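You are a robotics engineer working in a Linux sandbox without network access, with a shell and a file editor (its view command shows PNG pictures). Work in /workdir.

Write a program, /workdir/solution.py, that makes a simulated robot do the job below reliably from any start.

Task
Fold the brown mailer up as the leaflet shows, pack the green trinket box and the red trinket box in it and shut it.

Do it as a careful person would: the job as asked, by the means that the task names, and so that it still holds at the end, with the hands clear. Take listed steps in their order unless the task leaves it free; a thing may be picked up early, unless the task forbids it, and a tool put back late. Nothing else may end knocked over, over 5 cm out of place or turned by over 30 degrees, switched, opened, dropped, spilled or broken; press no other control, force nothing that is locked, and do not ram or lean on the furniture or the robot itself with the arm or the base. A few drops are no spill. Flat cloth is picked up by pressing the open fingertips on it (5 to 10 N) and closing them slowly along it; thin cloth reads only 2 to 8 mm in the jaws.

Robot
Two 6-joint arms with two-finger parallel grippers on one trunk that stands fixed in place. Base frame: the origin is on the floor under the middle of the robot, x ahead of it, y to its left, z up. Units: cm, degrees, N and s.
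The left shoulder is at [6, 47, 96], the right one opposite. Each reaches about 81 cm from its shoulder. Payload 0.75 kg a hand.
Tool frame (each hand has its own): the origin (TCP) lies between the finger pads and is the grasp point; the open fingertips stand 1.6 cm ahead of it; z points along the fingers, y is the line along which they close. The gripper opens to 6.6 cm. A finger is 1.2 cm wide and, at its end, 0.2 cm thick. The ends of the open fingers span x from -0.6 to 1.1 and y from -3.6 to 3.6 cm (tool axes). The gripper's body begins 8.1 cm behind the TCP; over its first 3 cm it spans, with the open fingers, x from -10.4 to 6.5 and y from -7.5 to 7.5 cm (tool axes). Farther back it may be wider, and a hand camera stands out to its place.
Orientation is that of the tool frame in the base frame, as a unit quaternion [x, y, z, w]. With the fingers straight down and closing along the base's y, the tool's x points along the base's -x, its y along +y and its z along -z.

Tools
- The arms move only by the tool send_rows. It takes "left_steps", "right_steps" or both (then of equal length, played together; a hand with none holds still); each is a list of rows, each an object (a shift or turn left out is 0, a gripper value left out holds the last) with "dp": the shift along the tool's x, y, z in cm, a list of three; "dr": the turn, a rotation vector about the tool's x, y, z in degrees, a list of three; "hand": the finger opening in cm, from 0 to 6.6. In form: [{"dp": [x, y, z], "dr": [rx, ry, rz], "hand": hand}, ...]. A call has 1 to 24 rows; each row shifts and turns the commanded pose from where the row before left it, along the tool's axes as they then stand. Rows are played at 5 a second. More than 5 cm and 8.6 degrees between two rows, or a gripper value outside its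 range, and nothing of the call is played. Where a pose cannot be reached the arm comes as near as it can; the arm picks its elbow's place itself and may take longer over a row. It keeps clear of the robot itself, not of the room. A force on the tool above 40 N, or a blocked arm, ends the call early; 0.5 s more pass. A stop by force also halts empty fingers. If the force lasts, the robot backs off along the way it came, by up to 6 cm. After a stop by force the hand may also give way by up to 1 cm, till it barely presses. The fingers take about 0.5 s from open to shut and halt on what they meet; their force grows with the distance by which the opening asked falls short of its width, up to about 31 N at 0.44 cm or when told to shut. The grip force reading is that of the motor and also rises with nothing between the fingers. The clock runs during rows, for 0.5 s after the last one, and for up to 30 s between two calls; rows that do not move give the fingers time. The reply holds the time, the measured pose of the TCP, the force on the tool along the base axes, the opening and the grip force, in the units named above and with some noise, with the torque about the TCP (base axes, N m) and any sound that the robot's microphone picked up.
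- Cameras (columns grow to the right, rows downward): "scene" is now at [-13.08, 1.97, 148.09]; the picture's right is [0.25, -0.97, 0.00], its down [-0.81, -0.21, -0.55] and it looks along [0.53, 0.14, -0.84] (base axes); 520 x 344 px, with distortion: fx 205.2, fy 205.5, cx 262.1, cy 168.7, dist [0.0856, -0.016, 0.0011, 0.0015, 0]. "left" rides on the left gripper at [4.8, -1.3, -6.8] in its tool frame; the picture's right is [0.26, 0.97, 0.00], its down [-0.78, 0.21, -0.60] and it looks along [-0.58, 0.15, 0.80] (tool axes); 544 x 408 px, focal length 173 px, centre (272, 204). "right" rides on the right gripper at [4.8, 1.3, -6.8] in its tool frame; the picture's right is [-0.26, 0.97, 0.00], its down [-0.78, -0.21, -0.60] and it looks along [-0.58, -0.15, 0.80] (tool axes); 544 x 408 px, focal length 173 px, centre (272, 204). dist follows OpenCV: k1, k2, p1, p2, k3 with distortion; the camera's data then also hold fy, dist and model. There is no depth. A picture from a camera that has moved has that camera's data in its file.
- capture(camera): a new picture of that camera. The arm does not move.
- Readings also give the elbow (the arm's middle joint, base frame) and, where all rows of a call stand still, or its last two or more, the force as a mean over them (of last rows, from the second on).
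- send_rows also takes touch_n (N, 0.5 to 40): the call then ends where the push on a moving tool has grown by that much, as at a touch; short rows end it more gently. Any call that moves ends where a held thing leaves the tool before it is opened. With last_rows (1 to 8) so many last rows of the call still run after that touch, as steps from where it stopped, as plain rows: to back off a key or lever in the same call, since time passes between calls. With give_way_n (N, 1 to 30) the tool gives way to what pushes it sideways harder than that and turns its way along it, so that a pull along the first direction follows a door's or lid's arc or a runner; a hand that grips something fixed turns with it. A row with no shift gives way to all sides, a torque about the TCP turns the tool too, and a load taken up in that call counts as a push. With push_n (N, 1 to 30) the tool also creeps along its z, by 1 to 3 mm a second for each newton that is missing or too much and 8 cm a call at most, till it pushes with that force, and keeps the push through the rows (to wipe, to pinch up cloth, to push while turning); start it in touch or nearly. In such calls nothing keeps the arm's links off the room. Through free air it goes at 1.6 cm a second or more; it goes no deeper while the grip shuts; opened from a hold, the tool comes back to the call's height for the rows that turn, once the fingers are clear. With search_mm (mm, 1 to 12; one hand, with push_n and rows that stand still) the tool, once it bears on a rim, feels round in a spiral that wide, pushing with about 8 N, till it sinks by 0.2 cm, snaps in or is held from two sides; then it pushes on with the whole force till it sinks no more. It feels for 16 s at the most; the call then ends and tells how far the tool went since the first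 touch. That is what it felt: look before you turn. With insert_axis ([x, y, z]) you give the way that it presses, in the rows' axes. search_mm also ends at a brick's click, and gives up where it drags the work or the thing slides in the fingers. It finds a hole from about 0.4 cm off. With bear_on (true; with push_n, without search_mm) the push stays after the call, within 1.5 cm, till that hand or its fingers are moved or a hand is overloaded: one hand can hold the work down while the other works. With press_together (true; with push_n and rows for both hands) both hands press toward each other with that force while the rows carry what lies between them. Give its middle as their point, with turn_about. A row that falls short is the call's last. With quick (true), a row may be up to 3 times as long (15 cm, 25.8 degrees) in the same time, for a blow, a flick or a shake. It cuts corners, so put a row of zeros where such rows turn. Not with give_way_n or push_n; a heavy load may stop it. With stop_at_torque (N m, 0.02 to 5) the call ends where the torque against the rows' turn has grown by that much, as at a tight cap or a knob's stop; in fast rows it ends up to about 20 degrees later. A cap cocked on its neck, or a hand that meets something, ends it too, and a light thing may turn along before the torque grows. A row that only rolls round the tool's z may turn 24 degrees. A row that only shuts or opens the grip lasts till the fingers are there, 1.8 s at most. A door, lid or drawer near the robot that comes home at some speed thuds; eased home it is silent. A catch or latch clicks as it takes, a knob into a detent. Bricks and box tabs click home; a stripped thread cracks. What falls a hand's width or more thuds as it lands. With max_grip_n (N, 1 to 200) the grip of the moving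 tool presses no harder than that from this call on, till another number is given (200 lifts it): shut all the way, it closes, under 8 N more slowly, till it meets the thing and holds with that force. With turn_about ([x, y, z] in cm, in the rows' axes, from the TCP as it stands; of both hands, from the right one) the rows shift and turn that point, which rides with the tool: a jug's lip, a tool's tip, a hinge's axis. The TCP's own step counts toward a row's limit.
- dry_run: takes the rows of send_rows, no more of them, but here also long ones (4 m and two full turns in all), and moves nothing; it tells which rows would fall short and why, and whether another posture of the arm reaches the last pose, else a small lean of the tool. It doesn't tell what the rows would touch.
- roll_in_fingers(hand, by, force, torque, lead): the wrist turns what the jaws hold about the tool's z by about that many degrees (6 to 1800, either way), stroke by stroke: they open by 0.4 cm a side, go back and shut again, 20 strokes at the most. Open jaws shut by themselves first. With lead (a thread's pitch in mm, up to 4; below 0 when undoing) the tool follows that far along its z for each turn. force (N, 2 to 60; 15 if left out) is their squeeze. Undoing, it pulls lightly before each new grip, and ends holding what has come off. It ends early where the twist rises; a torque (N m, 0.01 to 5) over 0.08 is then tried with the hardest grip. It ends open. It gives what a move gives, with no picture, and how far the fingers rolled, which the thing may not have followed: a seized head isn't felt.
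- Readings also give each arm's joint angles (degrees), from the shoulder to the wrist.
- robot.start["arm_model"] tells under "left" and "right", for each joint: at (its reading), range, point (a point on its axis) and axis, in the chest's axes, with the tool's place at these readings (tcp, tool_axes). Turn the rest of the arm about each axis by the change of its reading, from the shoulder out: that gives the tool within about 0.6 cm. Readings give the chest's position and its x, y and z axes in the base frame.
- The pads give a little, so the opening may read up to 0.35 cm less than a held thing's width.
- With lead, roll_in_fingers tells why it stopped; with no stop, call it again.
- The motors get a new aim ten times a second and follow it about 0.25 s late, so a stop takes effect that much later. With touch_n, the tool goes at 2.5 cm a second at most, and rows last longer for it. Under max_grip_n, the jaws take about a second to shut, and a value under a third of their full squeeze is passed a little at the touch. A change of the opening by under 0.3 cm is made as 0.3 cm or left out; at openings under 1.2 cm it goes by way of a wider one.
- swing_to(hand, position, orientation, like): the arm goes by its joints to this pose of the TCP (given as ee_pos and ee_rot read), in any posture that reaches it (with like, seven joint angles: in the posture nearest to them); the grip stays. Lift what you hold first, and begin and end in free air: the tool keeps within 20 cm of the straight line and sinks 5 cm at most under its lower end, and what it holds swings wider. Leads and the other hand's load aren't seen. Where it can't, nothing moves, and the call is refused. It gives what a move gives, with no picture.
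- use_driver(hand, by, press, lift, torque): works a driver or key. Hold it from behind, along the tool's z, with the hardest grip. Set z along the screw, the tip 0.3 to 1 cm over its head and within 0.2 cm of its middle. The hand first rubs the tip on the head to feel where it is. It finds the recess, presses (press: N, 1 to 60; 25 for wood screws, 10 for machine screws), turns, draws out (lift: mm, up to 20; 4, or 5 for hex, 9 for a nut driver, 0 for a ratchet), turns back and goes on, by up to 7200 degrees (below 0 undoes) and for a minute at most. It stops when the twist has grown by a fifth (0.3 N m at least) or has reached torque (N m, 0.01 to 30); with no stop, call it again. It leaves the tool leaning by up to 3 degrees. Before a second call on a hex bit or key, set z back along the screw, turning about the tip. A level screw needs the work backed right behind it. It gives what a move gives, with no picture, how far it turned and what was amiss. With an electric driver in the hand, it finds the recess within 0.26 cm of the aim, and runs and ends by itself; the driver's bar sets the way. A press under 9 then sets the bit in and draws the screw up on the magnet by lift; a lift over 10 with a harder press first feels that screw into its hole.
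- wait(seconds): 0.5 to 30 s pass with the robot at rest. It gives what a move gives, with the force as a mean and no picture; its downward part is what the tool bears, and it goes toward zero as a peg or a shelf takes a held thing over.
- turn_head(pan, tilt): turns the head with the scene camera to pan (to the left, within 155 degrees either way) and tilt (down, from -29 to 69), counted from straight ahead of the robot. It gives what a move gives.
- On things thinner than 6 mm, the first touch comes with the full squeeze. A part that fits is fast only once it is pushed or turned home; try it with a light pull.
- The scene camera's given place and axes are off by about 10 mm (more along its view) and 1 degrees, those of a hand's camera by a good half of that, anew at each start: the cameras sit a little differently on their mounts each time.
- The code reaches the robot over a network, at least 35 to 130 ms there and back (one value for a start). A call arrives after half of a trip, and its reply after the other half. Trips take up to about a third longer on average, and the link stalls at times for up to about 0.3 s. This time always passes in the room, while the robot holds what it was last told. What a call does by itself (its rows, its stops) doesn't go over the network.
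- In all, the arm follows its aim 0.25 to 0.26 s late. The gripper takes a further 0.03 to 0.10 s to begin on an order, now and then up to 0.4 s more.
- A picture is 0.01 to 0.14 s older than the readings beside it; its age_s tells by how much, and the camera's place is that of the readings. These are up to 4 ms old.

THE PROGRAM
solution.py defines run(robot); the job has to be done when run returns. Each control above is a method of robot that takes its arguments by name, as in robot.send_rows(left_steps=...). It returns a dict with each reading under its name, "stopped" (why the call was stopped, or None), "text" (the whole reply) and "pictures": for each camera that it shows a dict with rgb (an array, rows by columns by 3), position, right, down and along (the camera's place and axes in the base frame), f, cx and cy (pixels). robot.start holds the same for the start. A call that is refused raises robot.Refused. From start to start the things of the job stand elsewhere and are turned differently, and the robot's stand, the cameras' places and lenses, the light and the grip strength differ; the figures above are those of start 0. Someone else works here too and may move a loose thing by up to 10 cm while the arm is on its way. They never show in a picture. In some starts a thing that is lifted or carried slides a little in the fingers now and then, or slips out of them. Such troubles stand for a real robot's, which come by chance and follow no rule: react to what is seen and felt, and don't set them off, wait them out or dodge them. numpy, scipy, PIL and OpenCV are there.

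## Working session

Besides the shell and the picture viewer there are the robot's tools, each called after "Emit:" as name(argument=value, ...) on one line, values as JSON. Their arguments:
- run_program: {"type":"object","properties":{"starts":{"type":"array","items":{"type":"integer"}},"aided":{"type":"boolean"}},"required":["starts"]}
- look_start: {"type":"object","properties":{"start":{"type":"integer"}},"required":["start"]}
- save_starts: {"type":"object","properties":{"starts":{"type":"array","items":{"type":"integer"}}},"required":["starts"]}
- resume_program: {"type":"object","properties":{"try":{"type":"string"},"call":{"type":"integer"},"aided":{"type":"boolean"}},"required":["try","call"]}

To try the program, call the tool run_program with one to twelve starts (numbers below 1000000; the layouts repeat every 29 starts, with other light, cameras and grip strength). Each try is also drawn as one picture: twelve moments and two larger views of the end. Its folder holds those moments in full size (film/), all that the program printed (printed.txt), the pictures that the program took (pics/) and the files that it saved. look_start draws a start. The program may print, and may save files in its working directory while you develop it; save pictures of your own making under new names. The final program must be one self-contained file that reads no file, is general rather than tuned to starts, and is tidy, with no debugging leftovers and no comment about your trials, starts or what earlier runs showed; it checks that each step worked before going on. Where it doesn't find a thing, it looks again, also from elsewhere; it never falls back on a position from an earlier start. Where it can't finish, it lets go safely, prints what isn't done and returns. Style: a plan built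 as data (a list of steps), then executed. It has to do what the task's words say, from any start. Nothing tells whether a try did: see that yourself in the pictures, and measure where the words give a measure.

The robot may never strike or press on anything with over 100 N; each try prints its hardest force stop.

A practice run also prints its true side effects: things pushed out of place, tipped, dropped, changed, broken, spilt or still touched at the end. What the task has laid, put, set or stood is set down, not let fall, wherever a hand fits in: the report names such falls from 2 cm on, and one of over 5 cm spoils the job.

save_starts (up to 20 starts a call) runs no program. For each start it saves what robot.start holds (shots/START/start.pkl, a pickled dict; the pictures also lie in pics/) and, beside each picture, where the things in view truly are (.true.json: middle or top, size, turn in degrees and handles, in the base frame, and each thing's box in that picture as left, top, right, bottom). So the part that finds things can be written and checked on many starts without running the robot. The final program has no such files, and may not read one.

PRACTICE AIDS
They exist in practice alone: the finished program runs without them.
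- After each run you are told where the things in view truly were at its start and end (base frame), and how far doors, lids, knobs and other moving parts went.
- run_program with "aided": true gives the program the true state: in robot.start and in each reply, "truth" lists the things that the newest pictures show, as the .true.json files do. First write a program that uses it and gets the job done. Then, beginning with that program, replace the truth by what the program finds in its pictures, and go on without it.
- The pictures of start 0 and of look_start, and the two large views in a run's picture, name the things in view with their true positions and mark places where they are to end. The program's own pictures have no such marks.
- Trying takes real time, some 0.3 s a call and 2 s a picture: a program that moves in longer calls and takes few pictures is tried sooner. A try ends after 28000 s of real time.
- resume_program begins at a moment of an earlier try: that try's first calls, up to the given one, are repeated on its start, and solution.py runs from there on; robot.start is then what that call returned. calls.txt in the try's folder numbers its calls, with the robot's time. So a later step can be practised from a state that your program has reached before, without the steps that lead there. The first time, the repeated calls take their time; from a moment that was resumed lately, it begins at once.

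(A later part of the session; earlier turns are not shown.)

```bash
cd /workdir && cat dev/base.py dev/model.py dev/arm.py
```

```text
import functools
import math
import numpy as np
import cv2
from scipy.spatial.distance import cdist
from scipy.spatial.transform import Rotation as Rot

def unit(v):
    v = np.asarray(v, float); return v / np.linalg.norm(v)
def frame(z, y=None, x=None):
    z = unit(z)
    if y is not None:
        y = unit(np.asarray(y, float) - z * np.dot(y, z)); x = np.cross(y, z)
    else:
        x = unit(np.asarray(x, float) - z * np.dot(x, z)); y = np.cross(z, x)
    return np.column_stack([x, y, z])
def rv(R): return np.degrees(cv2.Rodrigues(np.ascontiguousarray(R))[0].ravel()) if 0 < np.trace(R) < 2.999 else Rot.from_matrix(R).as_rotvec(degrees=True)
def rot(v): return cv2.Rodrigues(np.radians(np.asarray(v, float)))[0]
def Rz(a): return rot([0, 0, a])
def ortho(M):
    u, _, vt = np.linalg.svd(M); return u @ vt
def sind(a): return math.sin(math.radians(a))
def cosd(a): return math.cos(math.radians(a))
UP = np.array([0, 0, 1.0])
CAM_R = {'left': ortho(np.array([[0.26, 0.97, 0], [-0.78, 0.21, -0.6], [-0.58, 0.15, 0.8]]).T),
         'right': ortho(np.array([[-0.26, 0.97, 0], [-0.78, -0.21, -0.6], [-0.58, -0.15, 0.8]]).T)}
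CAM_P = {'left': np.array([4.8, -1.3, -6.8]), 'right': np.array([4.8, 1.3, -6.8])}
SH = {'left': np.array([6, 47, 96.]), 'right': np.array([6, -47, 96.])}

TABLE_Z, THICK = 74.0, 0.28
def _arc(cx, cy, r, a0, a1, n):
    return [(cx + r * math.cos(a), cy + r * math.sin(a)) for a in np.radians(np.linspace(a0, a1, n))]
def _sym(half):
    return half + [(-x, y) for x, y in half[::-1]]
def _panels():
    P = {'floor': (None, None, None, _sym([(8.33, -5.65), (8.33, 5.65)])),
         'F': ('floor', (0, -5.65), (-1, 0), _sym(_arc(0, -10.97, 1.0, 80, 0, 4) + [(8.05, -10.97), (8.05, -5.65)])),
         'B': ('floor', (0, 5.65), (1, 0), _sym([(8.05, 5.65), (8.05, 10.94)])),
         'L': ('B', (0, 10.94), (1, 0), _sym([(7.22, 10.94), (7.22, 21.91)])),
         'T': ('L', (0, 21.91), (1, 0), _sym([(6.72, 21.91)] + _arc(4.85, 24.83, 1.87, 0, 90, 5)))}
    ear = [(8.0, 5.98), (12.9, 5.98), (13.35, 6.4), (13.35, 9.2), (10.8, 10.6), (8.0, 10.75)]
    tab = [(19.57, 1.9), (19.9, 2.05), (19.9, 3.8), (19.57, 3.95), (19.57, 5.08), (14.3, 5.35)]
    for side, s in (('l', -1), ('r', 1)):
        for name, parent, x, poly in (
                ('fe', 'F', 8.0, [(x, -y) for x, y in ear[::-1]]), ('be', 'B', 8.0, ear),
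                ('o', 'floor', 8.33, [(8.33, -5.65), (9.0, -5.8), (13.63, -5.8), (13.63, 5.8), (9.0, 5.8), (8.33, 5.65)]),
                ('t', side + 'o', 13.63, [(13.63, -5.35), (14.3, -5.35), (14.3, 5.35), (13.63, 5.35)]),
                ('i', side + 't', 14.3, [(x, -y) for x, y in tab[::-1]] + tab),
                ('w', 'L', 7.2, [(7.2, 11.2), (8.3, 11.65), (9.5, 12.6), (10.5, 14.0), (11.6, 15.9), (11.6, 19.85), (7.2, 21.3)])):
            P[side + name] = (parent, (s * x, 0), (0, -s), [(s * u, v) for u, v in poly][::s])
    return P
PANELS = _panels()
NAMES = list(PANELS)
IDX = {n: i for i, n in enumerate(NAMES)}
SLOTS = [[(sx * x, sy * y) for x, y in ((7.47, 1.8), (7.47, 4.2), (7.95, 4.2), (7.95, 1.8))][::sx * sy] for sx in (1, -1) for sy in (1, -1)]
LINEAGE = np.zeros((len(NAMES), len(NAMES)), bool)
for _n in NAMES[1:]:
    LINEAGE[IDX[_n]] = LINEAGE[IDX[PANELS[_n][0]]]; LINEAGE[IDX[_n], IDX[_n]] = True
def _rim(step=0.45):
    pts, out, owner = [], [], []
    for k, poly in [(IDX[n], PANELS[n][3]) for n in NAMES] + [(0, s) for s in SLOTS]:
        for a, b in zip(np.array(poly), np.roll(poly, -1, 0)):
            L = np.linalg.norm(b - a); n = int(L / step)
            for i in range(n if L > 0.5 else 0):
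                pts.append(a + (b - a) * (i + 0.5) / n); out.append([(b - a)[1] / L, -(b - a)[0] / L]); owner.append(k)
    pts, out, n = np.array(pts), np.array(out), len(pts)
    face = np.repeat([1.0, -1.0], n)
    return np.c_[np.tile(pts, (2, 1)), face * THICK / 2], np.c_[np.tile(out, (2, 1)), 0 * face], face, np.tile(owner, 2)
RIM, RIM_OUT, RIM_FACE, RIM_OWNER = _rim()
LABELS = np.full((840, 840), -1, np.int16)
for _k, _poly in [(IDX[n], PANELS[n][3]) for n in NAMES] + [(-1, s) for s in SLOTS]:
    cv2.fillPoly(LABELS, [np.round((np.array(_poly) + [21, 13]) * 20 * 16).astype(np.int32)], _k, shift=4)

class Mailer:
    """Place of the floor panel and the angle of each crease (0 is flat)."""
    def __init__(s, pos, R, ang=None):
        s.pos = np.array(pos, float); s.R = np.array(R, float); s.ang = np.zeros(len(NAMES)) if ang is None else np.array(ang, float)
    def copy(s, **ang):
        m = Mailer(s.pos, s.R, s.ang)
        for n, a in ang.items(): m[n] = a
        return m
    def __getitem__(s, n): return s.ang[IDX[n]]
    def __setitem__(s, n, a): s.ang[IDX[n]] = a
    @property
    def yaw(s): return math.degrees(math.atan2(s.R[1, 0], s.R[0, 0]))
    def frames(s):
        n = len(NAMES); R = np.zeros((n, 3, 3)); t = np.zeros((n, 3)); ax = np.zeros((n, 3)); pv = np.zeros((n, 3))
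        R[0], t[0] = s.R, s.pos
        for k in range(1, n):
            parent, p, a, _ = PANELS[NAMES[k]]; j = IDX[parent]; p = np.array([*p, 0.0]); a = np.array([*a, 0.0])
            R[k] = R[j] @ (_r(0, a[0] * s.ang[k]) if a[0] else _r(1, a[1] * s.ang[k]))
            pv[k] = R[j] @ p + t[j]; t[k] = pv[k] - R[k] @ p; ax[k] = R[j] @ a
        return R, t, ax, pv
    def at(s, name, x, y, z=0.0):
        R, t, _, _ = s.frames(); return R[IDX[name]] @ [x, y, z] + t[IDX[name]]
    def __str__(s):
        return ' '.join('%s=%.0f' % (n, s[n]) for n in NAMES[1:] if abs(s[n]) > 1.5) + ' | %s %.1f' % (s.pos, s.yaw)

def cast(frames, eye, rays):
    """Depth and number of the first panel that each ray meets."""
    R, t = frames[:2]; o = np.einsum('kji,kj->ki', R, eye - t); d = np.einsum('kji,nj->kni', R, rays)
    z = -o[:, None, 2] / np.where(abs(d[..., 2]) < 1e-9, 1e-9, d[..., 2])
    u = np.clip((o[:, None, :2] + d[..., :2] * z[..., None] + [21, 13]) * 20 + 0.5, 0, 839).astype(int)
    z = np.where((LABELS[u[..., 1], u[..., 0]] == np.arange(len(R))[:, None]) & (z > 0), z, np.inf)
    return z.min(0), z.argmin(0)

TIP = np.array([0.38, 0, 1.51])
STIFF = np.radians([75, 275, 235, 52, 190, 25])
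class Trouble(Exception):
    pass
def jacobian(h, q, point=None):
    p, R, ax, pt = chain(h, q); p = p + R @ TIP if point is None else point
    return np.vstack([np.cross(ax, p - pt).T * math.pi / 180, ax.T])

def wrench(force=None, at=(0, 0, 0), moment=0.0):
    """Force and moment about the point between the fingertips, for a force that acts that far from it."""
    force = np.zeros(3) if force is None else np.asarray(force, float)
    return force if len(force) == 6 else np.r_[force, np.cross(at, force) + moment]

class Arm:
    """One arm. Its poses are true poses of the point between the fingertips."""
    def __init__(s, h):
        s.h = h; s.shift = np.array([-0.04, 0.025, 0.0]) * 0; s.zero = np.zeros(6); s.base = np.zeros(3); s.tip = TIP.copy(); s.cam_p = CAM_P[h]; s.cam_R = CAM_R[h]
        s.band = np.array([0.28, 0.7, 0.26, 0.2, 0.18, 0.28]); s.planted = False; s.sag = np.zeros(6); s.side = np.zeros(6); s.load = np.zeros(3)
    def read(s, rep):
        s.raw = np.array(rep[s.h + '_ee_pos'], float), Rot.from_quat(rep[s.h + '_ee_rot']).as_matrix()
        j = joints(rep, s.h); p, R = chain(s.h, j)[:2]; J = jacobian(s.h, j, p)[:3]
        s.q = j + J.T @ np.linalg.solve(J @ J.T + 0.05 * np.eye(3), s.raw[0] - p - s.shift); s.raw = s.raw[0], chain(s.h, s.q)[1]
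        s.opening = rep[s.h + '_opening']; s.force = np.array(rep[s.h + '_ft_force'], float); s.moment = 100 * np.array(rep[s.h + '_moment'], float)
    def pose(s, q=None):
        p, R = chain(s.h, (s.q if q is None else q) + s.zero)[:2]; return p + R @ s.tip + s.base, R
    def solve(s, p, R):
        q = ik(s.h, np.asarray(p) - R @ s.tip - s.base, R); return None if q is None else q - s.zero
    def camera(s, q=None):
        p, R = s.pose(q); return p + R @ (s.cam_p - TIP), R @ s.cam_R
    def give(s, q, load):
        return jacobian(s.h, q).T @ (load * np.repeat([180 / math.pi, 1], 3)) / 100 / STIFF
    def aims(s, path, loads):
        """Joint commands that make up for sag and friction and press with the given loads."""
        out, side, last = [], s.side.copy(), s.q
        for q, load in zip(path, loads):
            side = np.clip(side + (q - last) / 0.08, -1, 1) * (not s.planted); last, s.load = q, wrench(load)
            out.append(q + s.give(q, s.load) + s.sag + s.band * side)
        s.side, s.goal = side, last
        return out

class Rig:
    """The robot, seen as two calibrated arms."""
    def __init__(s, robot):
        s.robot = robot; s.left, s.right = s.arms = Arm('left'), Arm('right'); s.take(robot.start)
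        for a in s.arms: s.sync(a)
    def other(s, a): return s.arms[a is s.left]
    def take(s, rep, tag=''):
        if 'left_ee_pos' in rep:
            s.last = rep
            for a in s.arms: a.read(rep)
        record(s, rep, tag)
        return rep
    def sync(s, a):
        a.cmd, a.goal, a.side, a.load = a.raw, a.q.copy(), np.zeros(6), np.zeros(3)
    def swing(s, a, q):
        p, R = chain(a.h, q)[:2]
        s.take(s.robot.swing_to(hand=a.h, position=p.tolist(), orientation=Rot.from_matrix(R).as_quat().tolist(), like=[q[0], q[1], 0, *q[2:]]))
        s.sync(a); a.cmd, a.goal = (p, R), np.array(q, float)
    def play(s, plans, **options):
        """plans: {arm: [(joints, opening or None, load)]}, one entry for each row."""
        n = max(len(p) for p in plans.values())
        plans = {a: p + [(p[-1][0], None, p[-1][2])] * (n - len(p)) for a, p in plans.items()}
        aims = {a: [chain(a.h, q)[:2] for q in a.aims([r[0] for r in p], [r[2] for r in p])] for a, p in plans.items()}
        script = []
        for i in range(n):
            gaps = {a: (aims[a][i][0] - a.cmd[0], rv(aims[a][i][1] @ a.cmd[1].T)) for a in plans}
            parts = math.ceil(max(max(np.linalg.norm(d) / 4.9, np.linalg.norm(w) / 8.4, 0.1) for d, w in gaps.values()))
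            for _ in range(parts):
                script.append({})
                for a, (d, w) in gaps.items():
                    pos, R = a.cmd; a.cmd = pos + d / parts, rot(w / parts) @ R
                    script[-1][a] = row = {'dp': (R.T @ d / parts).tolist(), 'dr': (R.T @ w / parts).tolist()}
                    if plans[a][i][1] is not None: row['hand'] = float(np.clip(plans[a][i][1], 0, 6.6))
            for a in plans: a.cmd = aims[a][i]
        for i in range(0, len(script), 24):
            steps = {a.h + '_steps': [row[a] for row in script[i:i + 24]] for a in plans}
            rep = s.take(s.robot.send_rows(**steps, **options))
            short = [a for a in plans if any(k.startswith(a.h + ' hand out of reach') for k in rep)]
            if rep['stopped'] or short:
                log('STOP', rep['stopped'], [v for k, v in rep.items() if 'out of reach' in k])
                for a in s.arms if rep['stopped'] else short: s.sync(a)
                return False
        return True
    def rows(s, a, marks, speed=3.5, turn=6.0, straight=True):
        """Rows through the marks (position, axes[, opening[, load]]), straight or by the joints."""
        out, q0, load0 = [], a.goal, wrench(a.load)
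        for mark in marks:
            p, R, opening, load = (*mark, None, None)[:4]; load = wrench(load)
            q1 = a.solve(p, R); p0, R0 = a.pose(q0); w = rv(R @ R0.T)
            if q1 is None: raise Trouble('a pose is out of reach')
            if straight:
                n = max(1, math.ceil(max(np.linalg.norm(p - p0) / speed, np.linalg.norm(w) / turn, np.linalg.norm((load - load0)[:3]) / 4) - 1e-6))
                path = [a.solve(p0 + (p - p0) * t, rot(w * t) @ R0) for t in np.arange(1, n + 1) / n]
                if any(q is None for q in path): raise Trouble('a path is out of reach')
            else:
                path = s.blend(a, q0, q1, speed, turn); n = len(path)
            out += [(q, opening if i == 0 else None, load0 + (load - load0) * (i + 1) / n) for i, q in enumerate(path)]
            q0, load0 = q1, load
        return out
    def blend(s, a, q0, q1, speed=3.5, turn=6.0):
        poses = [a.pose(q0 + (q1 - q0) * t) for t in np.linspace(0, 1, 9)]
        n = max(1, math.ceil(8 * max(max(np.linalg.norm(u[0] - v[0]) / speed, np.linalg.norm(rv(u[1].T @ v[1])) / turn) for u, v in zip(poses, poses[1:]))))
        return [q0 + (q1 - q0) * (i + 1) / n for i in range(n)]
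    def move(s, a, marks, speed=3.5, turn=6.0, straight=True, **options):
        a.planted = False
        return s.play({a: s.rows(a, marks, speed, turn, straight)}, **options)
    def settle(s, a, tol=0.1, tries=4):
        """In free air: bring the tool to its goal, and learn how the arm sags here."""
        for _ in range(tries):
            miss = a.goal - a.q; off = jacobian(a.h, a.q) @ miss
            if np.linalg.norm(off[:3]) < tol and np.linalg.norm(off[3:]) < 1.0: return
            a.sag = a.sag + 0.7 * miss; s.play({a: [(a.goal, None, np.zeros(3))]})
    def press(s, a, load, opening=None, **options):
        """Bear with this load on what the fingers touch now."""
        a.goal, a.planted = a.q.copy(), True
        return s.play({a: s.rows(a, [(*a.pose(), opening, load)])}, **options)
    def grip(s, a, opening, **options):
        return s.play({a: [(a.goal, opening, a.load), (a.goal, None, a.load)]}, **options)
    def picture(s, name, tag=''):
        return s.take(s.robot.capture(camera=name), tag)['pictures'][name]
    def view(s, a, pic=None, sure=(0.12, 0.25), tag=''):
        v = View(pic or s.picture(a.h, tag), *a.camera()); v.info = np.diag(1 / np.repeat(sure, 3) ** 2); v.arm = a; v.q = a.q.copy()
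        v.hidden = finger_mask(a, v, a.opening); v.classify()
        return v

def finger_pixels(h, mount, X, view):
    x = (X - CAM_P[h] - mount[:3]) @ (rot(mount[3:]) @ CAM_R[h]); return view.c + view.f * x[..., :2] / x[..., 2:]
def finger_edges(h, mount, opening, view):
    U, N = [], []
    for side in (1, -1):
        P = (FINGER + [0, opening / 2, 0]) * [1, side, 1]
        for i, t in ((0, np.linspace(0.06, 0.94, 14)), (2, np.linspace(0.25, 0.75, 5)), (3, np.linspace(0.06, 0.94, 18))):
            u = finger_pixels(h, mount, P[i] + (P[i + 1] - P[i]) * t[:, None], view); d = unit(u[-1] - u[0])
            U.append(u); N.append(np.tile(np.array([-d[1], d[0]]) * side, (len(t), 1)))
    return np.vstack(U), np.vstack(N)
def finger_mask(a, view, opening):
    mask = np.zeros(view.rgb.shape[:2], np.uint8)
    body = np.vstack([FINGER, [[1.5, 0.3, -1.5], [2.3, 0.5, -3.2], [2.3, 2.2, -3.2], [-1.9, 2.2, -4.4], [-1.9, 0.6, -4.4], [2.4, 0.6, -5.8], [2.4, 2.2, -5.8]]])
    for side in (1, -1):
        x = ((body + [0, opening / 2, 0]) * [1, side, 1] - a.cam_p) @ a.cam_R; u = view.c + view.f * x[:, :2] / np.maximum(x[:, 2:], 0.4)
        for part in (u[:6], u[[0, 4, 5, 6, 7, 8, 9, 10, 11]]): cv2.fillConvexPoly(mask, cv2.convexHull(np.round(part).astype(np.int32)), 1)
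    return cv2.dilate(mask, np.ones((3, 3), np.uint8))
def find_mount(a, shots):
    """Where the camera sits on the hand, from the fingers' outline. shots: [(opening, view)]."""
    view = shots[0][1]; groups = {}
    for opening, v in shots: groups.setdefault(round(opening), []).append((opening, v.rgb))
    images = [(np.mean([o for o, _ in g]), np.max([im for _, im in g], 0).astype(np.float32).mean(-1)) for g in groups.values()]
    mount, rng = np.zeros(6), np.random.default_rng(0); sd = np.array([0.55, 0.55, 0.6, 0.45, 0.45, 0.45])
    for width, spread, count in ((5, 1.0, 700), (3, 0.3, 250), (1.5, 0.1, 200)):
        soft = [(o, cv2.GaussianBlur(np.log(g + 10), (0, 0), width * 0.7)) for o, g in images]
        def score(x):
            edges = [(g, *finger_edges(a.h, x, o, view)) for o, g in soft]
            return sum(np.clip(sample(g, U + N * width) - sample(g, U - N * width), -1, 1).sum() for g, U, N in edges)
        best = score(mount)
        for i in range(count):
            x = rng.normal(size=6) * sd * spread if spread == 1 and i < 400 else mount + rng.normal(size=6) * sd * spread * 0.3
            if score(x) > best: best, mount = score(x), x
    for reach in (7, 5, 3, 3):
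        found, t = [], np.arange(-reach, reach + 0.01, 0.25)
        for o, g in images:
            U, N = finger_edges(a.h, mount, o, view); line = sample(cv2.GaussianBlur(g, (0, 0), 0.6), U[:, None] + N[:, None] * t[:, None])
            d = line[:, 4:] - line[:, :-4]; top = d.max(1, keepdims=True)
            w = np.maximum(d - 0.6 * top, 0) * (abs(np.arange(d.shape[1]) - d.argmax(1)[:, None]) < 6)
            found.append((o, U + N * ((w * t[2:-2]).sum(1) / (w.sum(1) + 1e-9))[:, None], N, ramp(top[:, 0], 5, 20)))
        miss = lambda x: np.concatenate([((finger_edges(a.h, x, o, view)[0] - T) * N).sum(1) * w for o, T, N, w in found] + [0.3 * x / sd])
        for _ in range(3):
            r = miss(mount); J = np.array([(miss(mount + 1e-3 * e) - r) * 1e3 for e in np.eye(6)]).T
            w = 1 / (1 + (r * 5 / reach) ** 2); w[-6:] = 1; mount = mount - np.linalg.solve(J.T @ (J * w[:, None]), J.T @ (w * r))
    a.cam_p, a.cam_R = CAM_P[a.h] + mount[:3], rot(mount[3:]) @ CAM_R[a.h]
    log('mount', a.h, mount, np.median(abs(r)))
    return np.median(abs(r)) < 0.6

def calibrate(rig, m, views):
    """Joint offsets of both arms and the flat blank's place, from views of it."""
    n = 12; sd = np.r_[5.0, 5, 10, np.tile([2.0, 1.2, 1.5, 3.5, 3, 2.5] + [0.1] * 3 + [0.06] * 3, 2)]; x = np.zeros(3 + 2 * n); m0 = m.copy()
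    def apply(x):
        for a, y in zip(rig.arms, x[3:].reshape(2, n)): a.zero, a.base, a.tip = y[:6], y[6:9], TIP + y[9:]
        return Mailer(m0.pos + [x[0], x[1], 0], Rz(x[2]) @ m0.R)
    for reaches, sure in (((36, 26, 18, 12, 8, 5, 3), (1.5, 4.0)), ((14, 9, 6, 4, 3), (0.7, 1.5)), ((5, 3, 3), (0.7, 1.5))):
        seen = []
        for v in views:
            v.eye0, v.axes0 = v.eye, v.axes = v.arm.camera(v.q); v.info = np.diag(1 / np.repeat(sure, 3) ** 2)
            C = fit(m, [v], {}, reaches, (1e-3, 1e-3), (1e-3, 1e-3), False)[1][-6:, -6:]
            if v.support > 30: seen.append((v, (v.eye - m.pos) @ m.R, m.R.T @ v.axes, np.linalg.cholesky(np.linalg.inv(4 * C + np.diag(np.repeat([0.05, 0.1], 3) ** 2))).T))
        def miss(x):
            mm = apply(x); out = []
            for v, eye, axes, W in seen:
                e, A = v.arm.camera(v.q); out.append(W @ np.r_[e - mm.pos - mm.R @ eye, rv(A @ (mm.R @ axes).T)])
            return np.array(out).reshape(-1, 6)
        for it in range(8):
            r = miss(x); J = np.array([(miss(x + 1e-2 * e) - r).ravel() * 100 for e in np.eye(len(x))]).T
            size = np.linalg.norm(r, axis=1); w = np.repeat(1 / (1 + (size / max(3.0, 1.5 * np.median(size))) ** 2) ** 2, 6)
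            x = x - np.linalg.solve(J.T @ (J * w[:, None]) + np.diag(1 / sd ** 2), J.T @ (w * r.ravel()) + x / sd ** 2)
        m = apply(x); log('cal', size.round(1), [int(v.support) for v in views])
    log('cal', m, x[3:15], x[15:])
    return m, [sum(v.arm is a and e < 5 for (v, *_), e in zip(seen, size)) for a in rig.arms]
```

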